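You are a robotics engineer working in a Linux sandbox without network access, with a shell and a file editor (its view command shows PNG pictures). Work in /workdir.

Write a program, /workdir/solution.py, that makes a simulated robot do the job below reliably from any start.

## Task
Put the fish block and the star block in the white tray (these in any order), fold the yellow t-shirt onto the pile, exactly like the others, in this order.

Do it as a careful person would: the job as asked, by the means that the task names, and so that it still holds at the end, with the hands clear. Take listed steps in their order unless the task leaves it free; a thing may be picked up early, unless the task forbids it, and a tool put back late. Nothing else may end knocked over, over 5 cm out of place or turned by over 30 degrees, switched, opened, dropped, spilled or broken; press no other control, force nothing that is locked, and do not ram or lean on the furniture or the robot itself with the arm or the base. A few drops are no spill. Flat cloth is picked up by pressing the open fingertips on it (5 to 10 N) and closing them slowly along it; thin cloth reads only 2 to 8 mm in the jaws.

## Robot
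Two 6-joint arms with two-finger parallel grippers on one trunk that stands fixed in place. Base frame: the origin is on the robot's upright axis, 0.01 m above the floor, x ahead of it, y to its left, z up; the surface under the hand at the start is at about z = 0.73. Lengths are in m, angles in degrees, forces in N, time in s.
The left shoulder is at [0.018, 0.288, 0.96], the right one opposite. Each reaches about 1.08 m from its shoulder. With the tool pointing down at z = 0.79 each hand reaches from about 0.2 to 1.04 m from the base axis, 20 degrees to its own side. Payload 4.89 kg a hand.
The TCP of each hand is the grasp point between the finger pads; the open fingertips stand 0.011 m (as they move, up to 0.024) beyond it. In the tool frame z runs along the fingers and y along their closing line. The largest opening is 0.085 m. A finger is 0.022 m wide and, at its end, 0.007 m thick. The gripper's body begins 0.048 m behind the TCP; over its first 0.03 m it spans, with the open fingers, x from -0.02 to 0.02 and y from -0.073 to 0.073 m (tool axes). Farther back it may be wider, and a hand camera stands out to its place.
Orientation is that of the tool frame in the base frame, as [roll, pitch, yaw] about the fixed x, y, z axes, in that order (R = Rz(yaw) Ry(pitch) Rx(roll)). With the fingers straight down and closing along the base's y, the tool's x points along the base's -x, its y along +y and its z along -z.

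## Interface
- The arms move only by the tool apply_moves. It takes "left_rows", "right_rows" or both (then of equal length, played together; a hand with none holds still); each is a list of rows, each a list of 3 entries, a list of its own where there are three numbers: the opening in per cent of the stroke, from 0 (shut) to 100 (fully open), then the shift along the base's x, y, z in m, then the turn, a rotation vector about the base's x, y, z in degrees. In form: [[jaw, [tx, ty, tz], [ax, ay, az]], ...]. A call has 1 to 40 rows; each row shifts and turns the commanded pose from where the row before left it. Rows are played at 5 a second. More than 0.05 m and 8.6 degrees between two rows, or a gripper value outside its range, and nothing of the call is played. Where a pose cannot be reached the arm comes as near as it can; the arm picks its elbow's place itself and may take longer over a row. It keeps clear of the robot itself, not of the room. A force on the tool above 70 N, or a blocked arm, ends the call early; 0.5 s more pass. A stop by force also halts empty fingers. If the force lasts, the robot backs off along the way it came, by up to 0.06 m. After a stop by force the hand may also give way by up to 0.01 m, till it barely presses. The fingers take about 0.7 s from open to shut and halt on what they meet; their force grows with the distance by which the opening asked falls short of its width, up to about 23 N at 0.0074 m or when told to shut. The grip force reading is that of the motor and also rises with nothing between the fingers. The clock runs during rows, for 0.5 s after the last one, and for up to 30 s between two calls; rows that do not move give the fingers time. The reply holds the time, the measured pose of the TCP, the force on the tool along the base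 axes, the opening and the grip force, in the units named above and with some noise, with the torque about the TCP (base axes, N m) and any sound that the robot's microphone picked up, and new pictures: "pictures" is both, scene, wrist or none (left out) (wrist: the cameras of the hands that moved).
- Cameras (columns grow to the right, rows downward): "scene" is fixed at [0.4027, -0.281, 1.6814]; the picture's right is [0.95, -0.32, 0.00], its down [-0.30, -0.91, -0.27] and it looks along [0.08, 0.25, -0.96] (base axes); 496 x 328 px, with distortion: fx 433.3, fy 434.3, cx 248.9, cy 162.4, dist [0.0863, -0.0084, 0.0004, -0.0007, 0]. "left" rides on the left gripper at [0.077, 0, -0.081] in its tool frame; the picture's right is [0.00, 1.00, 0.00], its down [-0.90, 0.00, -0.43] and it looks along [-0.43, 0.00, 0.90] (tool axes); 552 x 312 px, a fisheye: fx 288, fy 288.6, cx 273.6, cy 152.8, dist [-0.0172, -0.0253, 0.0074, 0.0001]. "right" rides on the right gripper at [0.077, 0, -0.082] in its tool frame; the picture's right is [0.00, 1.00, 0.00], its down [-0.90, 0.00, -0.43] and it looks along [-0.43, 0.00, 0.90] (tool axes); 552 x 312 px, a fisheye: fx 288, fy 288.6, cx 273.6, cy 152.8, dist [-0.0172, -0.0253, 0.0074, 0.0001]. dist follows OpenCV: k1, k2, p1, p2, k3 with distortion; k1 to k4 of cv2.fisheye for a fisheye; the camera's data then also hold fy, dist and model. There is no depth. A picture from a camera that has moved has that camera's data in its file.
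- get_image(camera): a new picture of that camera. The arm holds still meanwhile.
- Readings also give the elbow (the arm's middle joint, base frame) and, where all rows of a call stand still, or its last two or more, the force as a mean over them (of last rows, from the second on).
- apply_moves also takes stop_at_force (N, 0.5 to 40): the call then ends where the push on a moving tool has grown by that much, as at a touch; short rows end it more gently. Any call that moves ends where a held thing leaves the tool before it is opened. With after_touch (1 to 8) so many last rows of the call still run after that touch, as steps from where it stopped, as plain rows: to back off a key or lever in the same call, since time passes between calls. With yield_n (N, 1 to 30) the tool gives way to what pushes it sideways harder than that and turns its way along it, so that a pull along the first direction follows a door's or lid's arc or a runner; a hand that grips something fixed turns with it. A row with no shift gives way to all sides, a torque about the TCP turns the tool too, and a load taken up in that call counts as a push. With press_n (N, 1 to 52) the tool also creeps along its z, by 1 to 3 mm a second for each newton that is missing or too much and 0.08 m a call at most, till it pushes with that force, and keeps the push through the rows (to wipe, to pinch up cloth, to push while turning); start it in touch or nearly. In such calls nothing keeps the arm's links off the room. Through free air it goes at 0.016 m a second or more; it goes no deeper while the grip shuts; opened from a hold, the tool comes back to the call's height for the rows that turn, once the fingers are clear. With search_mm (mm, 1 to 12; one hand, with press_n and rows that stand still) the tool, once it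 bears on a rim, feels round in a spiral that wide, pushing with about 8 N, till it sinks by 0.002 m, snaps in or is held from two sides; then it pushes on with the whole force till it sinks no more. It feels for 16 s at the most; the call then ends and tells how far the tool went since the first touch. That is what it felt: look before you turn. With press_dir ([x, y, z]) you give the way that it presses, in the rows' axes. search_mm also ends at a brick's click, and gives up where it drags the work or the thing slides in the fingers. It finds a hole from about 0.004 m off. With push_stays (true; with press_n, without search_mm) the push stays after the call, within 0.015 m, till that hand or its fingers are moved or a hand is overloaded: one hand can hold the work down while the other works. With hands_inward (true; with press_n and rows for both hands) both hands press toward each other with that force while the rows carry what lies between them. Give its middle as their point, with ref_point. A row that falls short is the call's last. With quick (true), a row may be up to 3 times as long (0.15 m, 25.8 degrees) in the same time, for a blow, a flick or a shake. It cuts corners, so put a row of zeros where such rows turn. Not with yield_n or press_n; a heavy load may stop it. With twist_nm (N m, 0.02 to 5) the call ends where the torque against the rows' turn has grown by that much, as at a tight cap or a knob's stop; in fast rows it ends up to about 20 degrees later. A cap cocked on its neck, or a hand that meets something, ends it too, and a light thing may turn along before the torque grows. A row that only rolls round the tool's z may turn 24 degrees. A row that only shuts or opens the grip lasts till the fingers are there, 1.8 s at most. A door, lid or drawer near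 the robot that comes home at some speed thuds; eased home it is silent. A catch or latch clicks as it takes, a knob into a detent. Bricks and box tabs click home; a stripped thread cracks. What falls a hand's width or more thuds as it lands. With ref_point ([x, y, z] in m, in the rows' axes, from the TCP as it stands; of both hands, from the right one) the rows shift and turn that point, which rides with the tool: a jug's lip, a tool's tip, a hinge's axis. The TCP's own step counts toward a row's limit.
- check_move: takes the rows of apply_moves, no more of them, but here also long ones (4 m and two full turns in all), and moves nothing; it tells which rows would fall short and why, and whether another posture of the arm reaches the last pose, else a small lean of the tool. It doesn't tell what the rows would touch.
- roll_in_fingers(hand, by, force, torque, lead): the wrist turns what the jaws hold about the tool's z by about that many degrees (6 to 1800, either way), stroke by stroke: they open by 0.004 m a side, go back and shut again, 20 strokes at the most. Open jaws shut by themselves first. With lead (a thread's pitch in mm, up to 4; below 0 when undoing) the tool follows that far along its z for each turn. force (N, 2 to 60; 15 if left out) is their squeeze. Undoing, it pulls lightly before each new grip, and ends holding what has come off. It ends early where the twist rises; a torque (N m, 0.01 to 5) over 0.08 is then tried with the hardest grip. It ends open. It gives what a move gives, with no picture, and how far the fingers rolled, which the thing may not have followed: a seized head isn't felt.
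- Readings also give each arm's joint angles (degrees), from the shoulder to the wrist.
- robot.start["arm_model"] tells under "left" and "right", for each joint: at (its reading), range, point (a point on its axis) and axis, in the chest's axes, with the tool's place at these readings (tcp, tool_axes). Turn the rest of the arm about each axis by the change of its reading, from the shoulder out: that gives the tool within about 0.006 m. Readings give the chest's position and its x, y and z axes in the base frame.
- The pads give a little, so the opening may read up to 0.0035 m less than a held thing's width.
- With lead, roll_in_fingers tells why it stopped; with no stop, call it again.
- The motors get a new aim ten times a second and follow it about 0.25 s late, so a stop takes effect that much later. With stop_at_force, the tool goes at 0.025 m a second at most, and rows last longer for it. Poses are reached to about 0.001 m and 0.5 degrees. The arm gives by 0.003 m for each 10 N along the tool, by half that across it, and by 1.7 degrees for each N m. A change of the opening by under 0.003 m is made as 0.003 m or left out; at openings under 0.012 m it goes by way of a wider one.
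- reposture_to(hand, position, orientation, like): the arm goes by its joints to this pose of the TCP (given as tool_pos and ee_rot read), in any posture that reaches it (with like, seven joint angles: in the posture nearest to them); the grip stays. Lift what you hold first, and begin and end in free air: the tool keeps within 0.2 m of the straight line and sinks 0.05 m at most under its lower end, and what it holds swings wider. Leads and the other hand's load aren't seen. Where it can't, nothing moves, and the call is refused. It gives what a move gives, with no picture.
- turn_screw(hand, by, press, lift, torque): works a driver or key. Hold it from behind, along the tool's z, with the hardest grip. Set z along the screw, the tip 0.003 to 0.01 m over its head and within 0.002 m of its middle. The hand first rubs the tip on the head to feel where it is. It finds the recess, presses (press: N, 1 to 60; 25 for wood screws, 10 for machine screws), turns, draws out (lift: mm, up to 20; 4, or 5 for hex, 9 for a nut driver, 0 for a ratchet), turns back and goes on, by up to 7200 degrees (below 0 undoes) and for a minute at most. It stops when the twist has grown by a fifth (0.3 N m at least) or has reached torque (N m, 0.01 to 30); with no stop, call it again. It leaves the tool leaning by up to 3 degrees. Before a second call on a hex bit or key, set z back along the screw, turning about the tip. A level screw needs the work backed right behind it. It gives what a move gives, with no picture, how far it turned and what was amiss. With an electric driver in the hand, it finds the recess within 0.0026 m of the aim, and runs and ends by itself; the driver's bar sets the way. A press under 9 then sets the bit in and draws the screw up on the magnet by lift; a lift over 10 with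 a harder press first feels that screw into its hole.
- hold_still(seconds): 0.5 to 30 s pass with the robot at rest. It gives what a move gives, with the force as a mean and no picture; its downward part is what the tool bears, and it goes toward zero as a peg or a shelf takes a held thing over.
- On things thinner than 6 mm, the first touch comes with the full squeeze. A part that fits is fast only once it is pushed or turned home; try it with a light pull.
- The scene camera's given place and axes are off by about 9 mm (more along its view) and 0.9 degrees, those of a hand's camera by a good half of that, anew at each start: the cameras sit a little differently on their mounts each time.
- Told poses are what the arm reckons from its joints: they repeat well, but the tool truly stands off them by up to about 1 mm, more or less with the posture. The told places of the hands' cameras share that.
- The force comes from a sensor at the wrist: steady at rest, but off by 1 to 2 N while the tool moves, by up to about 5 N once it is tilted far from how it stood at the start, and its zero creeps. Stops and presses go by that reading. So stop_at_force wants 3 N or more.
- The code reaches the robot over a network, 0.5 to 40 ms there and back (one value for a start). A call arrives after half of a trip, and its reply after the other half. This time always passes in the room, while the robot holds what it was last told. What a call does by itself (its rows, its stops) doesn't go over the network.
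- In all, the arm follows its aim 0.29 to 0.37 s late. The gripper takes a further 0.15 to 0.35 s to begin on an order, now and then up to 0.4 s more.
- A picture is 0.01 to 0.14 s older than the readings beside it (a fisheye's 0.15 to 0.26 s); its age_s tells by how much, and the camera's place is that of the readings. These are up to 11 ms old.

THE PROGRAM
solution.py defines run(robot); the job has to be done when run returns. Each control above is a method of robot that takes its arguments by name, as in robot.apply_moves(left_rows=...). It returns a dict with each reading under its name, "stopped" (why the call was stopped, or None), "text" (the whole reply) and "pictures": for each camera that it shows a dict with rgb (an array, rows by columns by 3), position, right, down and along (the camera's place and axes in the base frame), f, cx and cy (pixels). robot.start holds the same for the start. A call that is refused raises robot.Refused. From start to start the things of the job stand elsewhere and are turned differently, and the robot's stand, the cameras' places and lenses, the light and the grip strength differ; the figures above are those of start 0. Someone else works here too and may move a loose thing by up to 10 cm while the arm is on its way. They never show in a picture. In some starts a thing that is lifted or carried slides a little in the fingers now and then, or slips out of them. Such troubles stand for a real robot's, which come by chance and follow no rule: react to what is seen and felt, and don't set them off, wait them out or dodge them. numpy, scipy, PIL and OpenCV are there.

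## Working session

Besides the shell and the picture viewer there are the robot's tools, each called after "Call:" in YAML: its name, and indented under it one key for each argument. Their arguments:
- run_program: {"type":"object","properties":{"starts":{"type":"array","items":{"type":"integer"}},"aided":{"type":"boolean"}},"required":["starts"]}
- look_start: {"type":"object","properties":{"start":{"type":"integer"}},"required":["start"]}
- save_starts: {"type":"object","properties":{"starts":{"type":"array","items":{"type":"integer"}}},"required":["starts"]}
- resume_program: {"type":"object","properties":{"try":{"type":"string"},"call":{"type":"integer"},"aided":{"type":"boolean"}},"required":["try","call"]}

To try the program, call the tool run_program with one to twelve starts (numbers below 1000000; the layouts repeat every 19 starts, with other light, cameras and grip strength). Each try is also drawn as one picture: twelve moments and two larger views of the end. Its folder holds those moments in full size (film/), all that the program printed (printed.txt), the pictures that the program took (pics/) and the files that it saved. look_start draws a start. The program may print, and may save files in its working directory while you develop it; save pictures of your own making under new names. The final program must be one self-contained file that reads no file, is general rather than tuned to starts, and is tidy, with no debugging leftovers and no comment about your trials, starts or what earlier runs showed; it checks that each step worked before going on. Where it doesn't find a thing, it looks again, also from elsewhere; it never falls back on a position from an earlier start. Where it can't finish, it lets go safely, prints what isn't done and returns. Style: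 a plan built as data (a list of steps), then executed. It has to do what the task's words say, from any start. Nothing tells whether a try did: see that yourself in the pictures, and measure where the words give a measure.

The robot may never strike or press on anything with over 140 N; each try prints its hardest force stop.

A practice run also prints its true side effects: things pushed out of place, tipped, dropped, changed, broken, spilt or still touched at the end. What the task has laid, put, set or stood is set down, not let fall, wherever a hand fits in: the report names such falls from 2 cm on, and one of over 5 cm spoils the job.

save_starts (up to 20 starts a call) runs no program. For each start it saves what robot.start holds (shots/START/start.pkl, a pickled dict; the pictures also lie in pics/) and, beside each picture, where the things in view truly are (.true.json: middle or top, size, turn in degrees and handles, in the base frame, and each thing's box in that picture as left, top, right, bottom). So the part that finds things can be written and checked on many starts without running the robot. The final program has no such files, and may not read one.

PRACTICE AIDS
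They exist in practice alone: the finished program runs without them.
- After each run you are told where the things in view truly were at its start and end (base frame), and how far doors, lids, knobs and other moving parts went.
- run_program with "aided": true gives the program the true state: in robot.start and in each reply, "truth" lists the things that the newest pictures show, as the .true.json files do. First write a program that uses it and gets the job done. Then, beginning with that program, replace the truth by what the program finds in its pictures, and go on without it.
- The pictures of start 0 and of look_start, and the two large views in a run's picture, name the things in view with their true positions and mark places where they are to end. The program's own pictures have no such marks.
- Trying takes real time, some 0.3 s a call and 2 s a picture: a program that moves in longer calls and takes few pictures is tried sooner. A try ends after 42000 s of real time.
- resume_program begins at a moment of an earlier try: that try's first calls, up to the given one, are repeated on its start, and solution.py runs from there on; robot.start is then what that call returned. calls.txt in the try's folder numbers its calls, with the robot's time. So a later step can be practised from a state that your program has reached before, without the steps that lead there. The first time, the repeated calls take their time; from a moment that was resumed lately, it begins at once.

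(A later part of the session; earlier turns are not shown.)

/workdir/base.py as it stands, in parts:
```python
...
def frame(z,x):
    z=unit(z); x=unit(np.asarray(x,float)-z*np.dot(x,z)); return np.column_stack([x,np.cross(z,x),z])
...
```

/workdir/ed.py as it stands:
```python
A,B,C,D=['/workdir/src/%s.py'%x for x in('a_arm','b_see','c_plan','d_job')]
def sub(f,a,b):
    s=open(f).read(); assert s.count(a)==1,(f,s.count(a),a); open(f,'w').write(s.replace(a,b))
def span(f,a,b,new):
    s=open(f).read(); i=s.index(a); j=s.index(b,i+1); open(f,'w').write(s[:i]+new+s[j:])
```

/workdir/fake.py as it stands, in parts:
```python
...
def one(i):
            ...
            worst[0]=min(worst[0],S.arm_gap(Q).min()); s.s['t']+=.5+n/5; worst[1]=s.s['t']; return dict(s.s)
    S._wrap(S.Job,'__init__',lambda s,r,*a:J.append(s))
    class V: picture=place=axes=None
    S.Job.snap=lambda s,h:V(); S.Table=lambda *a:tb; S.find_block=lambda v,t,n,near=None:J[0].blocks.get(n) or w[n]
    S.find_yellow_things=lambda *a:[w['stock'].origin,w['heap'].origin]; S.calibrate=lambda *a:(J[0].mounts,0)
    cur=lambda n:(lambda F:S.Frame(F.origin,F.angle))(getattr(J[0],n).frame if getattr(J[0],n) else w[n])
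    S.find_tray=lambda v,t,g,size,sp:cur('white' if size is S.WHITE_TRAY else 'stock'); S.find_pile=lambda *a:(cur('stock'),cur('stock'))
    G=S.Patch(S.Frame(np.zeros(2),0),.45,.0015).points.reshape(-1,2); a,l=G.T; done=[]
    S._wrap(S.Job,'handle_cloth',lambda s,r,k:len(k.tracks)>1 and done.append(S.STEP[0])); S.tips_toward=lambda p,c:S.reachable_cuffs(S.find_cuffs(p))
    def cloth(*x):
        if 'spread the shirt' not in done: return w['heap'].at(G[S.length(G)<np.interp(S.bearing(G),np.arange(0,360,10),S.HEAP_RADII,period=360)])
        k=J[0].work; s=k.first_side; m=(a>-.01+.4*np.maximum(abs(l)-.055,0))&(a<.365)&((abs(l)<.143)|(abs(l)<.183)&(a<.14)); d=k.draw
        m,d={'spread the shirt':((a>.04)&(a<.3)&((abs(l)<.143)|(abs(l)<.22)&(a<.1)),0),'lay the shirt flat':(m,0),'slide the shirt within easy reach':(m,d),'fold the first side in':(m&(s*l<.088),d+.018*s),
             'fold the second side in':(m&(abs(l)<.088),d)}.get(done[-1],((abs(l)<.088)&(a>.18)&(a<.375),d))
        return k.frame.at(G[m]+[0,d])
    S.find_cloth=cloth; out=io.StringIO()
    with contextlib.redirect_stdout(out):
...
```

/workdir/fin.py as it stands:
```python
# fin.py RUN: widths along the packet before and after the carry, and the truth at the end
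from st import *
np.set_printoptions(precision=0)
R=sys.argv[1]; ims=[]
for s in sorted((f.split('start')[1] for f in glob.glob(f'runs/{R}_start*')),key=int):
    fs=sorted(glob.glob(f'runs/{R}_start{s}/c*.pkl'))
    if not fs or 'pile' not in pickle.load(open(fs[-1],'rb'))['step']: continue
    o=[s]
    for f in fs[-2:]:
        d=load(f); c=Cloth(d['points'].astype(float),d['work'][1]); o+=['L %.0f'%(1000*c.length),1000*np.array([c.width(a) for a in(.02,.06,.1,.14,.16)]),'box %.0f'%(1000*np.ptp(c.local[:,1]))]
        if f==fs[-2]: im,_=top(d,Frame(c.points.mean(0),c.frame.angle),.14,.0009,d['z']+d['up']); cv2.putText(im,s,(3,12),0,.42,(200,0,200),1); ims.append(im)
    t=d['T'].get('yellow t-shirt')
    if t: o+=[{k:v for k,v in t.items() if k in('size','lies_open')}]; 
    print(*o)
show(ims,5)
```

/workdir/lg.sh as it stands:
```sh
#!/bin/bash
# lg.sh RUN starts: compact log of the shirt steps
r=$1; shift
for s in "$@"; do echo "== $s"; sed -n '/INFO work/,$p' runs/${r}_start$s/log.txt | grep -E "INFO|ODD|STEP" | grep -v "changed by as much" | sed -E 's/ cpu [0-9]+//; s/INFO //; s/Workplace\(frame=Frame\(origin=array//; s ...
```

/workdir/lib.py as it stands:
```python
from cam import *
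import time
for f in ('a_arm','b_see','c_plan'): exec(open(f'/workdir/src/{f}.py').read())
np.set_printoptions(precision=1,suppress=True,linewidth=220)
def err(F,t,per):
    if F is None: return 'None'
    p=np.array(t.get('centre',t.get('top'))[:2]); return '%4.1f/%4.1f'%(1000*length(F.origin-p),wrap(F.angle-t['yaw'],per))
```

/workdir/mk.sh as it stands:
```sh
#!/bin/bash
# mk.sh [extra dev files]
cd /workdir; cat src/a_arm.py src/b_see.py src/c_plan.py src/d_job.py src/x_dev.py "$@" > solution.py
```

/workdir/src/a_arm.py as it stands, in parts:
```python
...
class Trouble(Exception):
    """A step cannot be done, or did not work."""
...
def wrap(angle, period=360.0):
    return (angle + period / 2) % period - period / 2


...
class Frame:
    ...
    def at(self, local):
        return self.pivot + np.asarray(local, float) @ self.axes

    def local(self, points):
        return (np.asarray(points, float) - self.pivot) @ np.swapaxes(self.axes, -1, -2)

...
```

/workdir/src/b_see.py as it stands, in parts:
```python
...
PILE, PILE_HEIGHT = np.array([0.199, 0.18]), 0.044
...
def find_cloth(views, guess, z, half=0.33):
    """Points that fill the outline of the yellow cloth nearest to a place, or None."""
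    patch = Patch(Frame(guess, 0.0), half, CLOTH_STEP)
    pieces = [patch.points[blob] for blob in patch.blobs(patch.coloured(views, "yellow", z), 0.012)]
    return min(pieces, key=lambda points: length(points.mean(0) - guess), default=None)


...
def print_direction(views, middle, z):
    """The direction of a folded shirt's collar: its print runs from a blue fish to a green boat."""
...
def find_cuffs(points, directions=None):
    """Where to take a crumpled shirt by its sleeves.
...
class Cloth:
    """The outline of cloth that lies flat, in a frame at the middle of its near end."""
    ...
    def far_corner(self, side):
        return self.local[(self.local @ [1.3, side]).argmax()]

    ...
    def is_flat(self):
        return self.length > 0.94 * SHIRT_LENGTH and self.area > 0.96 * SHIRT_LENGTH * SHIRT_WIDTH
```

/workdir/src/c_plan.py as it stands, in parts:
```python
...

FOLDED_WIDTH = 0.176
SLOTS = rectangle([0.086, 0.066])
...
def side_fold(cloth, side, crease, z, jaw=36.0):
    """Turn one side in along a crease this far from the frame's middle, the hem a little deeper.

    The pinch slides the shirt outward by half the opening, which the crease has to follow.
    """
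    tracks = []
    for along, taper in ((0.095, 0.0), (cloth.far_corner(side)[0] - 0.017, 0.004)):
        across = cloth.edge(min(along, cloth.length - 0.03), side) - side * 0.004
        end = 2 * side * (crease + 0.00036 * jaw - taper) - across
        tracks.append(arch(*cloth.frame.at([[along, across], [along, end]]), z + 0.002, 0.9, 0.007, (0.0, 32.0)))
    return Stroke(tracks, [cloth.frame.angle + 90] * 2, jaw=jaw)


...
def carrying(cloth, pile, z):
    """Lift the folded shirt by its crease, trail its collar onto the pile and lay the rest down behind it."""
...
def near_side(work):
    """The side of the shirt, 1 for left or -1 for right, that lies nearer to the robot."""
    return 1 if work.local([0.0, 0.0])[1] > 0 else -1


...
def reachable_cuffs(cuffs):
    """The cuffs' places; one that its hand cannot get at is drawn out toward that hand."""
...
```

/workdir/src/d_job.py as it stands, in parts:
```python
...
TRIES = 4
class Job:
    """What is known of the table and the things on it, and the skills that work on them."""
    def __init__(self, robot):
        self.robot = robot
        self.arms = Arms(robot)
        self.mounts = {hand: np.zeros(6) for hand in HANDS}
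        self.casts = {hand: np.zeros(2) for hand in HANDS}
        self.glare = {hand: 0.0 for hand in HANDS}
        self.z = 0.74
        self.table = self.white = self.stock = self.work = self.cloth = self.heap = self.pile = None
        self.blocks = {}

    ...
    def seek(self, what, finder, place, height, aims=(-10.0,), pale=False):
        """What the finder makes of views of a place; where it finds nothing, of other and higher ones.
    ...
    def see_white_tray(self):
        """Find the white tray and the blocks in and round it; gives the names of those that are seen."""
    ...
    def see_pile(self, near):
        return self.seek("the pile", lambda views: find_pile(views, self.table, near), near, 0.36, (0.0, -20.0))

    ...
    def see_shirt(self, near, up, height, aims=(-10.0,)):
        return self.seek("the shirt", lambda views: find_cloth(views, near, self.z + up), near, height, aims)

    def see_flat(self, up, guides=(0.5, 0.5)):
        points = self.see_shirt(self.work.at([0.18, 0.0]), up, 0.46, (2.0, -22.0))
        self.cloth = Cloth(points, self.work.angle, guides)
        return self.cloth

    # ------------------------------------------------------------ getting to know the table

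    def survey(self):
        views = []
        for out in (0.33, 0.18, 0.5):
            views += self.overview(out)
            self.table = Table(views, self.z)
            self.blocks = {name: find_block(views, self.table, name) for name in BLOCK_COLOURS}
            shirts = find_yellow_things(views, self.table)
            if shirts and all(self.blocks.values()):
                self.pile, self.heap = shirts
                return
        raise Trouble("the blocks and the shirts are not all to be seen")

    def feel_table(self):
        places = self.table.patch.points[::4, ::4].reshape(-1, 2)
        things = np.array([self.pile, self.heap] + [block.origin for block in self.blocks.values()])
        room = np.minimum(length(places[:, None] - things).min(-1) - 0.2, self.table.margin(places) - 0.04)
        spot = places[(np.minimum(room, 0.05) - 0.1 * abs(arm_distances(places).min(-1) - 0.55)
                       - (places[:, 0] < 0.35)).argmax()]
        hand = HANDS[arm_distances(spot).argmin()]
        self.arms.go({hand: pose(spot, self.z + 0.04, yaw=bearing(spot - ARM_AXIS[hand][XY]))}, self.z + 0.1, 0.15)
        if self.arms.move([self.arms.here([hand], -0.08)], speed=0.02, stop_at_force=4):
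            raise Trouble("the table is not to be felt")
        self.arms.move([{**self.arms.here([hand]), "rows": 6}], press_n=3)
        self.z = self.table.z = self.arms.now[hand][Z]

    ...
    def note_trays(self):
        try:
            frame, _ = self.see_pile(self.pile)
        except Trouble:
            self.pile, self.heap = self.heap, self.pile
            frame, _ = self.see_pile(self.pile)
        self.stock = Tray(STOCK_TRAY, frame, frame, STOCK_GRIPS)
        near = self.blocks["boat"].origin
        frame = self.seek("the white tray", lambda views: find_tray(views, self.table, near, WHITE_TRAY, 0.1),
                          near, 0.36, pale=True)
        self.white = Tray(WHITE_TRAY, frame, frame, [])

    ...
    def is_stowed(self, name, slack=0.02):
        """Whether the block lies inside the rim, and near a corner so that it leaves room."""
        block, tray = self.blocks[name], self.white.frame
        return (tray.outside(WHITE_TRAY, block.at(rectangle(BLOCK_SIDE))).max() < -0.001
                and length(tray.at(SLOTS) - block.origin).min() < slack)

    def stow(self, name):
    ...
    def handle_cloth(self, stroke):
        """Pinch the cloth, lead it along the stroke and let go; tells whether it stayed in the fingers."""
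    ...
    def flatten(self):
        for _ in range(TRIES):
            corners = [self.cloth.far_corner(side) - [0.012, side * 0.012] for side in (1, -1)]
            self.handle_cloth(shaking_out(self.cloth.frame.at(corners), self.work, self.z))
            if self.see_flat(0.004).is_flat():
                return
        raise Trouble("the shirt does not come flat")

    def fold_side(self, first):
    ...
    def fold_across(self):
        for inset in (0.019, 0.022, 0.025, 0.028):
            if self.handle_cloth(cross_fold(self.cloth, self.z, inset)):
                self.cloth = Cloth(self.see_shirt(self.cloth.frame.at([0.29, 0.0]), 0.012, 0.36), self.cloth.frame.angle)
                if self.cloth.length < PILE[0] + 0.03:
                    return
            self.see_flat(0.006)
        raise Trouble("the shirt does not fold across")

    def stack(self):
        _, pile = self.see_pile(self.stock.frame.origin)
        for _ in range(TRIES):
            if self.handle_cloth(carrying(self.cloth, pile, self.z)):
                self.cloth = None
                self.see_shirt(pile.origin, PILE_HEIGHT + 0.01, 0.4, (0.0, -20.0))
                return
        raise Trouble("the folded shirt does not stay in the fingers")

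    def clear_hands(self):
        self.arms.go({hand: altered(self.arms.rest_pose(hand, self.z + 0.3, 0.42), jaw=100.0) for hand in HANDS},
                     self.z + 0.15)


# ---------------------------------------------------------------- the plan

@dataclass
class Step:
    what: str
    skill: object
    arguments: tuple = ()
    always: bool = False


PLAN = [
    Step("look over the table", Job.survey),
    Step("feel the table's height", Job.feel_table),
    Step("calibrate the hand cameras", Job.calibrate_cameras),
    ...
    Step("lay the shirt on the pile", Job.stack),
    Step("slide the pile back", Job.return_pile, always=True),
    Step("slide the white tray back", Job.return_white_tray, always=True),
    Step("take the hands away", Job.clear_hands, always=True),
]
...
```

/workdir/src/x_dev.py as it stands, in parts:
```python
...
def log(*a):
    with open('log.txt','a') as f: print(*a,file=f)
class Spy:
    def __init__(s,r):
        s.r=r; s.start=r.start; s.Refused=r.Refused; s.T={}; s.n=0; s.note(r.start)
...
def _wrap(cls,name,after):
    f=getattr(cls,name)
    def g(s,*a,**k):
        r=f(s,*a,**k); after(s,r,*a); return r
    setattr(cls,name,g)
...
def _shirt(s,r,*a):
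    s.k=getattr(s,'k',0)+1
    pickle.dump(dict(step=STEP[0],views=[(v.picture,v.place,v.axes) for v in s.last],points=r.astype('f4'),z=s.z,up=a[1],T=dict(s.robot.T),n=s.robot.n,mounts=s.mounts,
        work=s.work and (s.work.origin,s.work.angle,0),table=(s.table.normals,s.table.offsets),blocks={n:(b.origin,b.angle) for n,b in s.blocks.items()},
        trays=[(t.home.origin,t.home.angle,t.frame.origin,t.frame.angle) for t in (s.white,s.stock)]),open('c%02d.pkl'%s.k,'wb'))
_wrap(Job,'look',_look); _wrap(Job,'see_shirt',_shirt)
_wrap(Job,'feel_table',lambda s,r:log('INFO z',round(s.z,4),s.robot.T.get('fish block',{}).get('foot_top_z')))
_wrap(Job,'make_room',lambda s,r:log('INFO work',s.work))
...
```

View /workdir/view/z.png

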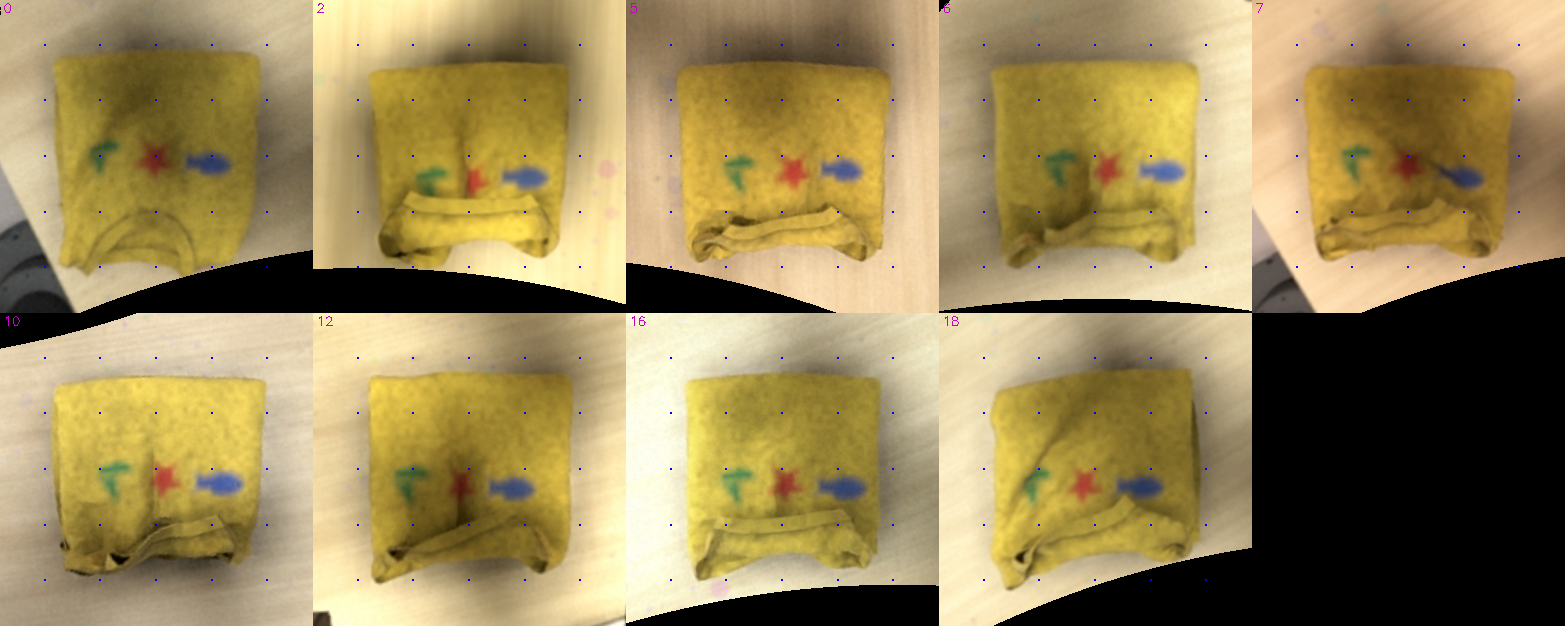

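```bash
cd /workdir && python - <<'E'
from ed import *
sub(C,'FOLDED_WIDTH = 0.176','FOLDED_WIDTH = 0.165')
sub(C,'''    for along, taper in ((0.095, 0.0), (cloth.far_corner(side)[0] - 0.017, 0.004)):''','''    for along in (0.095, cloth.far_corner(side)[0] - 0.017):''')
sub(C,'0.00036 * jaw - taper)','0.00036 * jaw)')
sub(C,"from the frame's middle, the hem a little deeper.","from the frame's middle.")
sub(D,'''            if self.see_flat(0.004).is_flat():
                return
        raise Trouble("the shirt does not come flat")
''','''            if self.see_flat(0.004).is_flat():
                return
        raise Trouble("the shirt does not come flat")
''')
span(D,'    def stack(self)','    def clear_hands','''    def stack(self):
        _, self.pile = self.see_pile(self.stock.frame.origin)
        for _ in range(TRIES):
            if self.handle_cloth(carrying(self.cloth, self.pile, self.z)):
                self.cloth = None
                return
            self.see_packet(self.cloth.points.mean(0))
        raise Trouble("the folded shirt does not stay in the fingers")

    def check_stack(self):
        def finder(views):
            points, to_collar = find_cloth(views, middle, z), print_direction(views, middle, z)
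            return None if points is None or to_collar is None else (self.pile.local(points), to_collar)

        middle, z = self.pile.origin, self.z + PILE_HEIGHT + 0.01
        outline, to_collar = self.seek("the front of the shirt", finder, middle, 0.4, (0.0, -20.0))
        edges = np.array([-outline.min(0), outline.max(0)]) - PILE / 2
        if max(abs(edges).max(), abs(edges.sum(0)).max()) > 0.025 or abs(wrap(to_collar - self.pile.angle)) > 20:
            raise Trouble("the shirt does not lie like the others")

    def check_blocks(self, *names):
        seen = self.see_white_tray()
        for name in names:
            if name not in seen or not self.is_stowed(name, np.inf):
                self.stow(name)

''')
sub(D,'''                self.cloth = Cloth(self.see_shirt(self.cloth.frame.at([0.29, 0.0]), 0.012, 0.36), self.cloth.frame.angle)
                if self.cloth.length < PILE[0] + 0.03:
''','''                if self.see_packet(self.cloth.frame.at([0.29, 0.0])).length < PILE[0] + 0.03:
''')
sub(D,'''    # ------------------------------------------------------------ getting to know''','''    def see_packet(self, near):
        self.cloth = Cloth(self.see_shirt(near, 0.012, 0.38), self.cloth.frame.angle)
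        return self.cloth

    # ------------------------------------------------------------ getting to know''')
sub(D,'''        self.table = self.white = self.stock = self.work = self.cloth = self.heap = self.pile = None
''','''        self.table = self.white = self.stock = self.work = self.cloth = self.pile = None
        self.heap_place = self.pile_place = None
''')
s=open(D).read()
s=s.replace('self.pile, self.heap = shirts','self.pile_place, self.heap = shirts').replace('[self.pile, self.heap]','[self.pile_place, self.heap]').replace('self.see_pile(self.pile)','self.see_pile(self.pile_place)').replace('self.pile, self.heap = self.heap, self.pile','self.pile_place, self.heap = self.heap, self.pile_place')
import re
s=re.sub(r'self\.heap\b','self.heap_place',s); open(D,'w').write(s)
sub(D,'''    Step("slide the pile back"''','''    Step("check that the shirt lies like the others", Job.check_stack),
    Step("slide the pile back"''')
sub(D,'''    Step("take the hands away"''','''    Step("check that the blocks are still in the tray", Job.check_blocks, ("fish", "star")),
    Step("take the hands away"''')
sub('src/x_dev.py',"_wrap(Job,'look',_look); _wrap(Job,'see_shirt',_shirt)","""_wrap(Job,'look',_look); _wrap(Job,'see_shirt',_shirt)
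_wrap(Job,'seek',lambda s,r,w,*a:w.startswith('the front') and (_shirt(s,s.pile.at(r[0]),0,.054),log('INFO edges',(1000*(np.r_[-r[0].min(0),r[0].max(0)]-np.r_[PILE,PILE]/2)).round(),'print %.0f'%wrap(r[1]-s.pile.angle))))""")
s=open('fake.py').read()
s=s.replace("; S.tips_toward=lambda p,c:S.reachable_cuffs(S.find_cuffs(p))","; fc=S.find_cuffs; S.find_cuffs=lambda p,d=None:fc(p) if d is None else S.reachable_cuffs(fc(p))")
s=s.replace("s=k.first_side;","s=S.near_side(k);").replace("d=k.draw","d=0").replace("return k.frame.at(G[m]+[0,d])","return k.at(G[m]+[0,d]) if 'pile' not in done[-1] else J[0].pile.at(G[m]-[.278,0])")
s=s.replace("class V: picture=place=axes=None","class V:\n        picture=place=axes=None; brightness=0\n        def __init__(s,*a): pass\n    S.View=V; S.colour_cast=lambda p:0; S.print_direction=lambda *a:J[0].pile.angle")
open('fake.py','w').write(s)
E
./mk.sh; OMP_NUM_THREADS=1 python fake.py
```

```text
0 gap 0.010 t 227 
1 gap 0.008 t 233 
2 gap 0.022 t 253 
3 gap 0.214 t 70 Not done: make room for folding: there is no room on the table where both hands can fold.
4 gap 0.019 t 238 
5 gap 0.019 t 234 
6 gap 0.017 t 239 
7 gap 0.019 t 233 
8 gap 0.019 t 228 
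9 gap 0.015 t 234 
10 gap 0.019 t 246 
11 gap 0.019 t 229 
12 gap 0.019 t 230 
13 gap 0.020 t 223 
14 gap 0.021 t 228 
15 gap 0.020 t 226 
16 gap 0.021 t 231 
17 gap 0.011 t 240 
18 gap 0.019 t 228 
40 gap 0.033 t 235 
48 gap 0.010 t 175 Not done: slide the pile near: a tray is out of reach, or its way is not free.
64 gap 0.013 t 259 
72 gap 0.020 t 224 
22 gap 0.017 t 238 
29 gap 0.019 t 183 Not done: slide the pile near: a tray is out of reach, or its way is not free.
```

Call:
run_program:
  starts: [22,10,6,46,376,40,1,4,9,11,64,301]
  aided: true

```text
start 22: the program ran to its end; ended at 296 s after 165 calls; force stops 0; side effects: none; picture: runs/032_start22/film.png
truly, at the start (base frame, m): fish block middle [0.528, -0.237, 0.746], turned 159.0 degrees; white tray top [0.453, -0.369, 0.737], turned 173.0 degrees; star block middle [0.44, -0.234, 0.746], turned 173.0 degrees; yellow t-shirt middle [0.382, -0.554, 0.766], its own corners (two of the hem, then the upper outer ends) [[0.371, -0.453, 0.736], [0.349, -0.542, 0.734], [0.297, -0.607, 0.737], [0.483, -0.541, 0.734]], the middle of its top edge [0.402, -0.655, 0.743], 23% lying open; boat block middle [0.405, -0.398, 0.75], turned 173.0 degrees; print block tray middle [0.453, -0.369, 0.738], turned 173.0 degrees
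truly, at the end (base frame, m): fish block middle [0.499, -0.336, 0.75], turned 174.0 degrees; white tray top [0.453, -0.364, 0.737], turned 174.0 degrees; star block middle [0.414, -0.326, 0.75], turned 174.0 degrees; yellow t-shirt middle [1.009, -0.35, 0.79], its own corners (two of the hem, then the upper outer ends) [[1.016, -0.437, 0.787], [0.944, -0.413, 0.788], [0.932, -0.343, 0.783], [1.027, -0.367, 0.79]], the middle of its top edge [0.974, -0.427, 0.785], 29% lying open; boat block middle [0.404, -0.395, 0.75], turned 174.0 degrees; print block tray middle [0.453, -0.364, 0.738], turned 174.0 degrees
Not done: check that the shirt lies like the others: the shirt does not lie like the others.
Not done: check that the blocks are still in the tray.

start 10: the program ran to its end; ended at 319 s after 167 calls; force stops 0; side effects: none; picture: runs/032_start10/film.png
truly, at the start (base frame, m): fish block middle [0.653, -0.021, 0.747], turned -105.0 degrees; white tray top [0.753, -0.115, 0.737], turned -130.0 degrees; star block middle [0.602, -0.105, 0.747], turned -134.0 degrees; yellow t-shirt middle [0.841, -0.331, 0.767], its own corners (two of the hem, then the upper outer ends) [[0.752, -0.281, 0.736], [0.812, -0.351, 0.734], [0.835, -0.43, 0.737], [0.888, -0.241, 0.734]], the middle of its top edge [0.935, -0.373, 0.744], 23% lying open; print block tray middle [0.753, -0.115, 0.739], turned -130.0 degrees; boat block middle [0.75, -0.172, 0.751], turned -130.0 degrees
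truly, at the end (base frame, m): fish block middle [0.754, -0.063, 0.751], turned -131.0 degrees; white tray top [0.751, -0.115, 0.737], turned -131.0 degrees; star block middle [0.696, -0.127, 0.751], turned -131.0 degrees; yellow t-shirt middle [1.11, 0.334, 0.791], its own corners (two of the hem, then the upper outer ends) [[1.185, 0.312, 0.789], [1.136, 0.258, 0.793], [1.081, 0.297, 0.79], [1.138, 0.321, 0.788]], the middle of its top edge [1.185, 0.271, 0.779], 29% lying open

start 6: the program ran to its end; ended at 344 s after 183 calls; force stops 0; side effects: none; picture: runs/032_start6/film.png
truly, at the start (base frame, m): fish block middle [0.58, -0.216, 0.756], turned 171.0 degrees; white tray top [0.569, -0.343, 0.746], turned -174.0 degrees; star block middle [0.495, -0.207, 0.756], turned -165.0 degrees; yellow t-shirt middle [0.528, -0.561, 0.776], its own corners (two of the hem, then the upper outer ends) [[0.494, -0.465, 0.745], [0.493, -0.557, 0.743], [0.457, -0.632, 0.746], [0.623, -0.526, 0.743]], the middle of its top edge [0.57, -0.655, 0.753], 23% lying open; boat block middle [0.527, -0.383, 0.76], turned -174.0 degrees; print block tray middle [0.569, -0.343, 0.747], turned -174.0 degrees
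truly, at the end (base frame, m): fish block middle [0.607, -0.304, 0.76], turned -174.0 degrees; white tray top [0.568, -0.342, 0.746], turned -174.0 degrees; star block middle [0.521, -0.313, 0.76], turned -174.0 degrees; yellow t-shirt middle [1.077, -0.232, 0.799], its own corners (two of the hem, then the upper outer ends) [[1.149, -0.276, 0.794], [1.102, -0.308, 0.797], [1.016, -0.311, 0.758], [1.085, -0.263, 0.792]], the middle of its top edge [1.145, -0.309, 0.792], 30% lying open; boat block middle [0.527, -0.381, 0.76], turned -174.0 degrees; print block tray middle [0.568, -0.342, 0.747], turned -174.0 degrees

start 46: the program ran to its end; ended at 289 s after 159 calls; force stops 0; side effects: none; picture: runs/032_start46/film.png
truly, at the start (base frame, m): fish block middle [0.613, 0.036, 0.744], turned -143.0 degrees; white tray top [0.646, -0.094, 0.735], turned -142.0 degrees; star block middle [0.548, -0.012, 0.744], turned -134.0 degrees; yellow t-shirt middle [0.74, -0.287, 0.764], its own corners (two of the hem, then the upper outer ends) [[0.651, -0.236, 0.734], [0.71, -0.307, 0.732], [0.732, -0.386, 0.734], [0.788, -0.198, 0.731]], the middle of its top edge [0.833, -0.33, 0.741], 23% lying open; boat block middle [0.632, -0.149, 0.748], turned -142.0 degrees; print block tray middle [0.646, -0.094, 0.736], turned -142.0 degrees
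truly, at the end (base frame, m): fish block middle [0.661, -0.04, 0.748], turned -143.0 degrees; white tray top [0.648, -0.092, 0.735], turned -143.0 degrees; star block middle [0.593, -0.092, 0.748], turned -143.0 degrees; yellow t-shirt middle [1.003, 0.344, 0.789], its own corners (two of the hem, then the upper outer ends) [[1.069, 0.327, 0.794], [1.023, 0.27, 0.786], [0.979, 0.299, 0.784], [1.036, 0.374, 0.784]], the middle of its top edge [1.071, 0.276, 0.785], 28% lying open; boat block middle [0.633, -0.148, 0.748], turned -143.0 degrees

start 376: the program ran to its end; ended at 126 s after 74 calls; force stops 0; side effects: block tray was pushed out of place; picture: runs/032_start376/film.png
truly, at the start (base frame, m): fish block middle [0.443, 0.259, 0.745], turned 180.0 degrees; white tray top [0.415, 0.126, 0.735], turned -173.0 degrees; star block middle [0.34, 0.256, 0.745], turned -175.0 degrees; yellow t-shirt middle [0.387, -0.091, 0.765], its own corners (two of the hem, then the upper outer ends) [[0.358, 0.007, 0.734], [0.352, -0.085, 0.732], [0.314, -0.158, 0.735], [0.484, -0.059, 0.732]], the middle of its top edge [0.426, -0.186, 0.741], 23% lying open; boat block middle [0.374, 0.086, 0.749], turned -173.0 degrees; print block tray middle [0.415, 0.126, 0.736], turned -173.0 degrees
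truly, at the end (base frame, m): fish block middle [0.448, 0.437, 0.749], turned -175.0 degrees; white tray top [0.409, 0.399, 0.735], turned -174.0 degrees; star block middle [0.362, 0.427, 0.749], turned -175.0 degrees; yellow t-shirt middle [0.387, -0.091, 0.765], its own corners (two of the hem, then the upper outer ends) [[0.358, 0.007, 0.734], [0.352, -0.085, 0.732], [0.314, -0.158, 0.735], [0.484, -0.059, 0.732]], the middle of its top edge [0.426, -0.186, 0.741], 23% lying open; boat block middle [0.367, 0.36, 0.749], turned -174.0 degrees; print block tray middle [0.409, 0.399, 0.736], turned -174.0 degrees
Not done: make room for folding: the arms are in each other's way.
Not done: spread the shirt.
Not done: lay the shirt flat.
Not done: fold the first side in.
Not done: fold the second side in.
Not done: fold the shirt across.
Not done: slide the pile near.
Not done: lay the shirt on the pile.
Not done: check that the shirt lies like the others.
Not done: slide the white tray back: the arms are in each other's way.
Not done: check that the blocks are still in the tray.

start 40: the program ran to its end; ended at 291 s after 159 calls; force stops 0; side effects: none; picture: runs/032_start40/film.png
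truly, at the start (base frame, m): fish block middle [0.632, 0.133, 0.748], turned -122.0 degrees; white tray top [0.734, 0.051, 0.739], turned -124.0 degrees; star block middle [0.575, 0.047, 0.748], turned -133.0 degrees; yellow t-shirt middle [0.885, -0.113, 0.768], its own corners (two of the hem, then the upper outer ends) [[0.783, -0.107, 0.738], [0.868, -0.144, 0.736], [0.922, -0.205, 0.738], [0.889, -0.012, 0.735]], the middle of its top edge [0.988, -0.11, 0.745], 23% lying open; boat block middle [0.737, -0.006, 0.752], turned -124.0 degrees; folded yellow t-shirt middle [0.882, 0.575, 0.769], turned -113.0 degrees; folded yellow t-shirt middle [0.881, 0.575, 0.748], turned -114.0 degrees; stock tray middle [0.882, 0.572, 0.74], turned -114.0 degrees; print block tray middle [0.734, 0.051, 0.74], turned -124.0 degrees
truly, at the end (base frame, m): fish block middle [0.728, 0.103, 0.752], turned -124.0 degrees; white tray top [0.732, 0.049, 0.739], turned -124.0 degrees; star block middle [0.68, 0.032, 0.752], turned -124.0 degrees; yellow t-shirt middle [0.875, 0.575, 0.793], its own corners (two of the hem, then the upper outer ends) [[0.966, 0.583, 0.79], [0.933, 0.513, 0.794], [0.875, 0.551, 0.786], [0.893, 0.632, 0.788]], the middle of its top edge [0.959, 0.523, 0.784], 29% lying open

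start 1: the program ran to its end; ended at 413 s after 215 calls; force stops 0; side effects: block tray was pushed out of place; picture: runs/032_start1/film.png
truly, at the start (base frame, m): fish block middle [0.659, 0.144, 0.754], turned -140.0 degrees; white tray top [0.731, 0.049, 0.745], turned -144.0 degrees; star block middle [0.573, 0.113, 0.754], turned -146.0 degrees; yellow t-shirt middle [0.815, -0.163, 0.774], its own corners (two of the hem, then the upper outer ends) [[0.732, -0.103, 0.744], [0.784, -0.18, 0.742], [0.798, -0.261, 0.744], [0.872, -0.079, 0.741]], the middle of its top edge [0.904, -0.215, 0.751], 23% lying open; print block tray middle [0.731, 0.049, 0.746], turned -144.0 degrees; boat block middle [0.715, -0.006, 0.758], turned -144.0 degrees
truly, at the end (base frame, m): fish block middle [0.964, 0.163, 0.758], turned -142.0 degrees; white tray top [1.018, 0.162, 0.745], turned -143.0 degrees; star block middle [1.031, 0.216, 0.758], turned -143.0 degrees; yellow t-shirt middle [1.071, 0.488, 0.798], its own corners (two of the hem, then the upper outer ends) [[1.166, 0.493, 0.796], [1.134, 0.432, 0.795], [1.04, 0.435, 0.797], [1.073, 0.493, 0.798]], the middle of its top edge [1.155, 0.446, 0.793], 28% lying open
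Not done: slide the white tray back: a tray does not go where it should.
Not done: check that the blocks are still in the tray.

start 4: the program ran to its end; ended at 316 s after 159 calls; force stops 0; side effects: none; picture: runs/032_start4/film.png
truly, at the start (base frame, m): fish block middle [0.638, 0.094, 0.745], turned -116.0 degrees; white tray top [0.757, 0.036, 0.735], turned -120.0 degrees; star block middle [0.586, 0.017, 0.745], turned -107.0 degrees; yellow t-shirt middle [0.875, -0.159, 0.765], its own corners (two of the hem, then the upper outer ends) [[0.779, -0.125, 0.734], [0.85, -0.184, 0.732], [0.886, -0.258, 0.735], [0.907, -0.062, 0.732]], the middle of its top edge [0.975, -0.184, 0.742], 23% lying open; boat block middle [0.764, -0.02, 0.749], turned -120.0 degrees; print block tray middle [0.757, 0.036, 0.737], turned -120.0 degrees
truly, at the end (base frame, m): fish block middle [0.706, 0.011, 0.749], turned -120.0 degrees; white tray top [0.756, 0.033, 0.735], turned -120.0 degrees; star block middle [0.749, 0.085, 0.749], turned -120.0 degrees; yellow t-shirt middle [1.038, 0.525, 0.789], its own corners (two of the hem, then the upper outer ends) [[1.134, 0.539, 0.786], [1.106, 0.447, 0.787], [1.034, 0.482, 0.786], [1.034, 0.554, 0.788]], the middle of its top edge [1.133, 0.52, 0.785], 29% lying open

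start 9: the program ran to its end; ended at 322 s after 171 calls; force stops 0; side effects: none; picture: runs/032_start9/film.png
truly, at the start (base frame, m): fish block middle [0.667, 0.152, 0.745], turned -147.0 degrees; white tray top [0.775, 0.058, 0.735], turned -142.0 degrees; star block middle [0.601, 0.109, 0.745], turned -144.0 degrees; yellow t-shirt middle [0.863, -0.157, 0.765], its own corners (two of the hem, then the upper outer ends) [[0.773, -0.109, 0.734], [0.834, -0.178, 0.732], [0.858, -0.257, 0.735], [0.909, -0.067, 0.732]], the middle of its top edge [0.958, -0.198, 0.742], 23% lying open
truly, at the end (base frame, m): fish block middle [0.784, 0.105, 0.749], turned -138.0 degrees; white tray top [0.777, 0.053, 0.735], turned -137.0 degrees; star block middle [0.722, 0.046, 0.749], turned -137.0 degrees; yellow t-shirt middle [1.112, 0.462, 0.789], its own corners (two of the hem, then the upper outer ends) [[1.199, 0.46, 0.787], [1.168, 0.401, 0.785], [1.111, 0.399, 0.784], [1.135, 0.478, 0.789]], the middle of its top edge [1.202, 0.431, 0.778], 28% lying open

start 11: the program ran to its end; ended at 304 s after 167 calls; force stops 0; side effects: none; picture: runs/032_start11/film.png
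truly, at the start (base frame, m): fish block middle [0.788, -0.106, 0.754], turned 131.0 degrees; white tray top [0.652, -0.163, 0.744], turned 126.0 degrees; star block middle [0.737, -0.024, 0.754], turned 113.0 degrees; yellow t-shirt middle [0.512, -0.298, 0.774], its own corners (two of the hem, then the upper outer ends) [[0.579, -0.22, 0.743], [0.498, -0.265, 0.742], [0.416, -0.272, 0.744], [0.591, -0.362, 0.741]], the middle of its top edge [0.453, -0.382, 0.751], 23% lying open; boat block middle [0.597, -0.147, 0.758], turned 126.0 degrees; print block tray middle [0.652, -0.163, 0.746], turned 126.0 degrees
truly, at the end (base frame, m): fish block middle [0.701, -0.176, 0.758], turned 126.0 degrees; white tray top [0.649, -0.162, 0.744], turned 126.0 degrees; star block middle [0.65, -0.107, 0.758], turned 125.0 degrees; yellow t-shirt middle [0.978, -0.697, 0.797], its own corners (two of the hem, then the upper outer ends) [[0.901, -0.742, 0.795], [0.897, -0.653, 0.8], [0.962, -0.659, 0.793], [0.973, -0.734, 0.8]], the middle of its top edge [0.879, -0.702, 0.786], 30% lying open; boat block middle [0.595, -0.146, 0.758], turned 126.0 degrees; print block tray middle [0.649, -0.162, 0.746], turned 126.0 degrees

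start 64: the program ran to its end; ended at 335 s after 184 calls; force stops 0; side effects: none; picture: runs/032_start64/film.png
truly, at the start (base frame, m): fish block middle [0.571, 0.464, 0.746], turned 169.0 degrees; white tray top [0.535, 0.338, 0.736], turned 178.0 degrees; star block middle [0.473, 0.5, 0.746], turned 151.0 degrees; yellow t-shirt middle [0.532, 0.138, 0.766], its own corners (two of the hem, then the upper outer ends) [[0.504, 0.236, 0.736], [0.497, 0.144, 0.734], [0.457, 0.072, 0.736], [0.629, 0.168, 0.733]], the middle of its top edge [0.568, 0.042, 0.743], 23% lying open; boat block middle [0.488, 0.305, 0.75], turned 178.0 degrees; print block tray middle [0.535, 0.338, 0.738], turned 178.0 degrees
truly, at the end (base frame, m): fish block middle [0.579, 0.37, 0.75], turned 177.0 degrees; white tray top [0.535, 0.339, 0.736], turned 177.0 degrees; star block middle [0.494, 0.375, 0.75], turned 177.0 degrees; boat block middle [0.488, 0.307, 0.75], turned 177.0 degrees; print block tray middle [0.535, 0.339, 0.738], turned 177.0 degrees

start 301: the program ran to its end; ended at 293 s after 159 calls; force stops 0; side effects: none; picture: runs/032_start301/film.png
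truly, at the start (base frame, m): fish block middle [0.701, -0.001, 0.746], turned 117.0 degrees; white tray top [0.586, -0.071, 0.736], turned 132.0 degrees; star block middle [0.649, 0.058, 0.746], turned 140.0 degrees; yellow t-shirt middle [0.452, -0.237, 0.766], its own corners (two of the hem, then the upper outer ends) [[0.5, -0.148, 0.735], [0.431, -0.209, 0.733], [0.352, -0.232, 0.736], [0.542, -0.284, 0.733]], the middle of its top edge [0.411, -0.332, 0.742], 23% lying open; boat block middle [0.53, -0.061, 0.75], turned 132.0 degrees; print block tray middle [0.586, -0.071, 0.737], turned 132.0 degrees
truly, at the end (base frame, m): fish block middle [0.641, -0.079, 0.75], turned 132.0 degrees; white tray top [0.587, -0.069, 0.736], turned 132.0 degrees; star block middle [0.583, -0.016, 0.75], turned 132.0 degrees; yellow t-shirt middle [1.014, -0.525, 0.789], its own corners (two of the hem, then the upper outer ends) [[0.986, -0.595, 0.79], [0.94, -0.558, 0.787], [0.955, -0.507, 0.785], [1.012, -0.557, 0.783]], the middle of its top edge [0.939, -0.586, 0.778], 30% lying open
```

```bash
cd /workdir; grep -H "INFO edges" runs/032_*/log.txt; python fin.py 032; cp view/z.png view/z1.png; python st.py 032 -k 'like the' -c 6 -r .001 -H .15; cp view/z.png view/z2.png; tail -12 runs/032_start376/log.txt | cut -c1-200
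```

```text
runs/032_start1/log.txt:INFO edges [-8.  8.  1.  4.] print -4
runs/032_start10/log.txt:INFO edges [-0.  1.  2.  6.] print -4
runs/032_start11/log.txt:INFO edges [-5.  2.  5.  0.] print -7
runs/032_start22/log.txt:INFO edges [-6. 25. -1. -1.] print 5
runs/032_start301/log.txt:INFO edges [-6.  8.  6. 12.] print -6
runs/032_start4/log.txt:INFO edges [-4.  4. -0.  9.] print -1
runs/032_start40/log.txt:INFO edges [-5. 10.  7. -2.] print -9
runs/032_start46/log.txt:INFO edges [-11.   0.   8.   7.] print -0
runs/032_start6/log.txt:INFO edges [-5. 13. 14.  7.] print 1
runs/032_start64/log.txt:INFO edges [-4. 11.  7.  3.] print -4
runs/032_start9/log.txt:INFO edges [-10.  -2.   6.  -3.] print -5
#70 t=117.8 real 2 quick l [0.45  0.82  0.942] F [-0.1, -0.1, -0.5] w 0.0851 r [0.359 0.374 0.932] F [-0.7, 0.3, 1.1] w 0.0851
ODD ['right hand out of reach, approached as far as the arm can: row 8 (row 8: the arm would meet the other arm; short by 0.02 m and 3.0 degrees)']
STEP slide the pile back cpu 16
STEP slide the white tray back cpu 16
#71 t=118.7 real 1 l [0.45  0.82  0.942] F [0.1, -0.1, -0.2] w 0.0851 r [0.359 0.374 0.932] F [-1.0, 0.0, 1.2] w 0.0851
ODD ['right hand out of reach, approached as far as the arm can: row 1 (row 1: the arm would meet the other arm; short by 0.019 m and 4.0 degrees)']
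#72 t=120.9 real 2 quick l [0.45  0.82  0.941] F [-0.1, -0.2, 0.0] w 0.0851 r [0.36  0.371 0.933] F [-0.5, 0.0, 1.1] w 0.0851
ODD ['right hand out of reach, approached as far as the arm can: row 7 (row 7: the arm would meet the other arm; short by 0.023 m and 5.0 degrees)']
#73 t=123.3 real 2 quick l [0.45  0.82  0.942] F [0.1, -0.2, 0.1] w 0.0851 r [0.359 0.372 0.933] F [-1.0, -0.4, 1.1] w 0.0851
ODD ['right hand out of reach, approached as far as the arm can: row 8 (row 8: the arm would meet the other arm; short by 0.022 m and 4.0 degrees)']
STEP take the hands away cpu 16
#74 t=126.3 real 2 quick l [0.45  0.42  1.042] F [0.2, 0.3, -0.1] w 0.0851 r [ 0.45  -0.42   1.041] F [-0.2, 0.2, 1.1] w 0.0851Traceback (most recent call last):
  File "/workdir/fin.py", line 15, in <module>
    show(ims,5)
    ~~~~^^^^^^^
  File "/workdir/cam.py", line 39, in show
    H=max(i.shape[0] for i in ims);W=max(i.shape[1] for i in ims); o=np.zeros((H*((len(ims)+cols-1)//cols),W*cols,3),np.uint8)
ValueError: max() iterable argument is empty
```

View /workdir/view/z2.png

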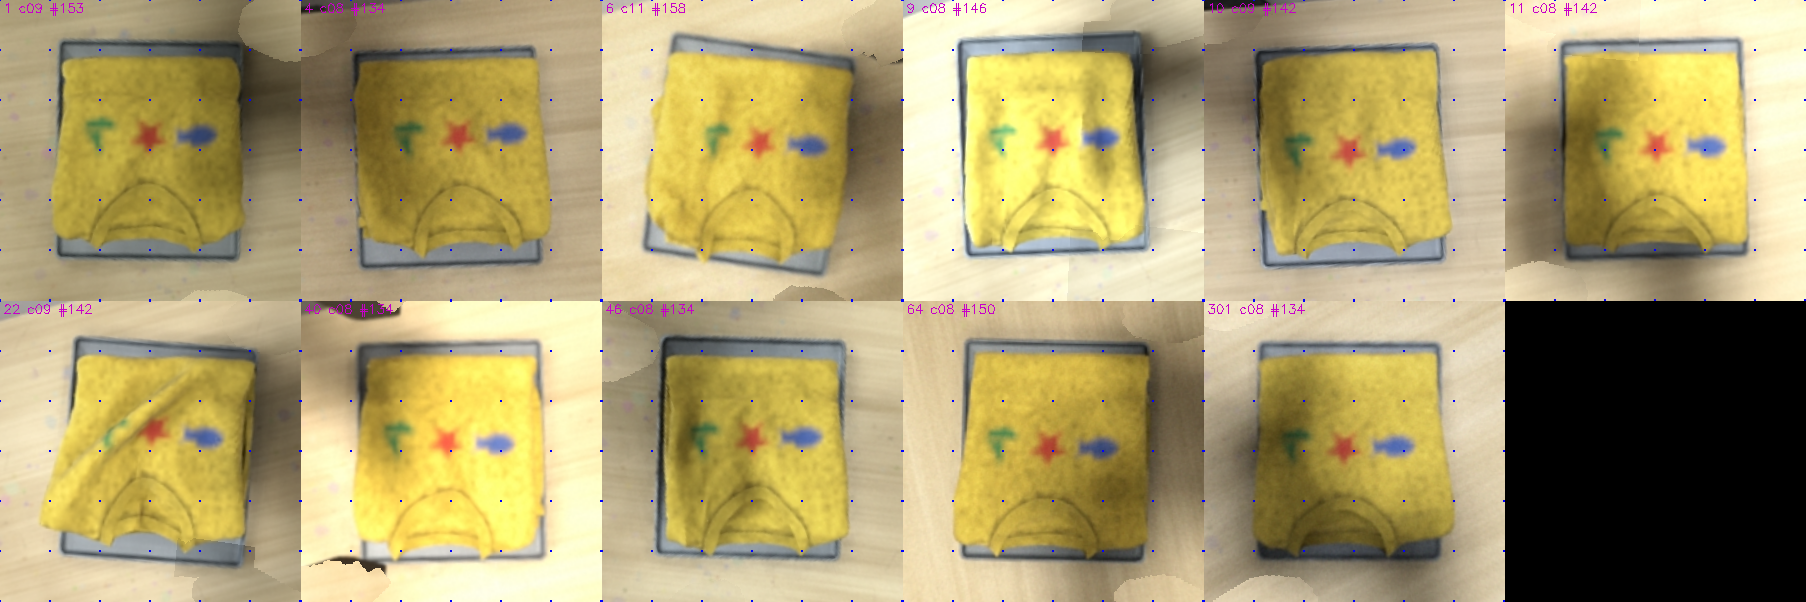

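```bash
cd /workdir && sed -i "s/'pile' not in/'like' not in/" fin.py && python fin.py 032; python st.py 032 22 6 301 4 -k 'flat|fold the|like' -c 7 -r .0018 -H .22; ./lg.sh 032 22 6 | cut -c1-300
```

```text
1 L 165 [173. 175. 170. 164. 154.] box 178 L 185 [176. 176. 182. 189. 191.] box 193 {'lies_open': 0.28}
4 L 190 [185. 184. 180. 173. 164.] box 187 L 188 [182. 183. 187. 189. 191.] box 191 {'lies_open': 0.28}
6 L 193 [145. 185. 192. 221. 195.] box 222 L 193 [182. 194. 191. 196. 186.] box 198 {'lies_open': 0.3}
9 L 174 [167. 163. 162. 160. 157.] box 167 L 188 [166. 164. 170. 174. 174.] box 175 {'lies_open': 0.27}
10 L 201 [176. 173. 172. 168. 157.] box 178 L 193 [175. 177. 180. 185. 179.] box 186 {'lies_open': 0.29}
11 L 172 [174. 174. 171. 167. 159.] box 177 L 190 [171. 175. 177. 181. 180.] box 182 {'lies_open': 0.29}
22 L 188 [177. 174. 179. 186. 189.] box 194 L 195 [173. 180. 185. 194. 199.] box 203 {'lies_open': 0.29}
40 L 173 [169. 170. 171. 168. 156.] box 173 L 193 [165. 178. 183. 186. 183.] box 189 {'lies_open': 0.29}
46 L 197 [172. 172. 175. 170. 162.] box 176 L 193 [170. 174. 178. 180. 179.] box 182 {'lies_open': 0.28}
64 L 201 [179. 178. 177. 175. 169.] box 181 L 198 [174. 180. 183. 189. 192.] box 195 {'lies_open': 0.3}
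301 L 171 [179. 177. 171. 164. 167.] box 181 L 191 [176. 177. 187. 196. 200.] box 201 {'lies_open': 0.3}
== 22
work Frame(origin=array([ .62, -.04]), angle=(-112.5))
  [spread shirt];pinch r .031@0;pinch l .024@31 r .031@0;flat L .268 A .082 [.437 .405 .291 .287 .208 .208] ang 3.3
  [lay shirt flat];pinch r .031@0 l .029@1;flat L .377 A .110 [.166 .311 .355 .286 .283 .276] ang 1.1
  [fold first side in];pinch l .031@0 r .024@0;flat L .378 A .089 [.161 .247 .273 .233 .231 .225] ang -.6
  [fold second side in];pinch l .019@2 r .031@0;flat L .378 A .063 [.16  .172 .17  .168 .166 .16 ] ang .5
  [fold shirt across];pinch r .031@26 l .024@26
  [lay shirt on pile];pinch r .077@8 l .072@8
  [check that shirt lies like others];edges [-6. 25. -1. -1.] print 5
== 6
work Frame(origin=array([.66, .  ]), angle=(-105.0))
  [spread shirt];pinch r .031@0;pinch l .028@32 r .036@15;ODD ['stopped in row 21 (right hand): held thing left tool; commanded pose is now measured one'];flat L .328 A .039 [.045 .085 .097 .173 .127 .051] ang 9.7;pinch l .025@16 r .031@15;flat L .307 A .067 [.12  .168 .196 .26  .25  .13 ] ang 41.0
  [lay shirt flat];pinch r .028@8 l .025@9;flat L .377 A .108 [.18  .275 .345 .281 .29  .28 ] ang 2.0
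  [fold first side in];pinch l .02@0 r .025@0;flat L .377 A .088 [.16  .222 .289 .233 .235 .225] ang 1.7
  [fold second side in];pinch l .02@4 r .028@0;flat L .378 A .066 [.164 .182 .19  .177 .17  .164] ang 3.0
  [fold shirt across];pinch r .@26 l .028@26;flat L .378 A .065 [.146 .18  .191 .177 .172 .166] ang 3.6;pinch r .02@26 l .039@26
  [lay shirt on pile];pinch r .073@8 l .073@8
  [check that shirt lies like others];edges [-5. 13. 14.  7.] print 1
```

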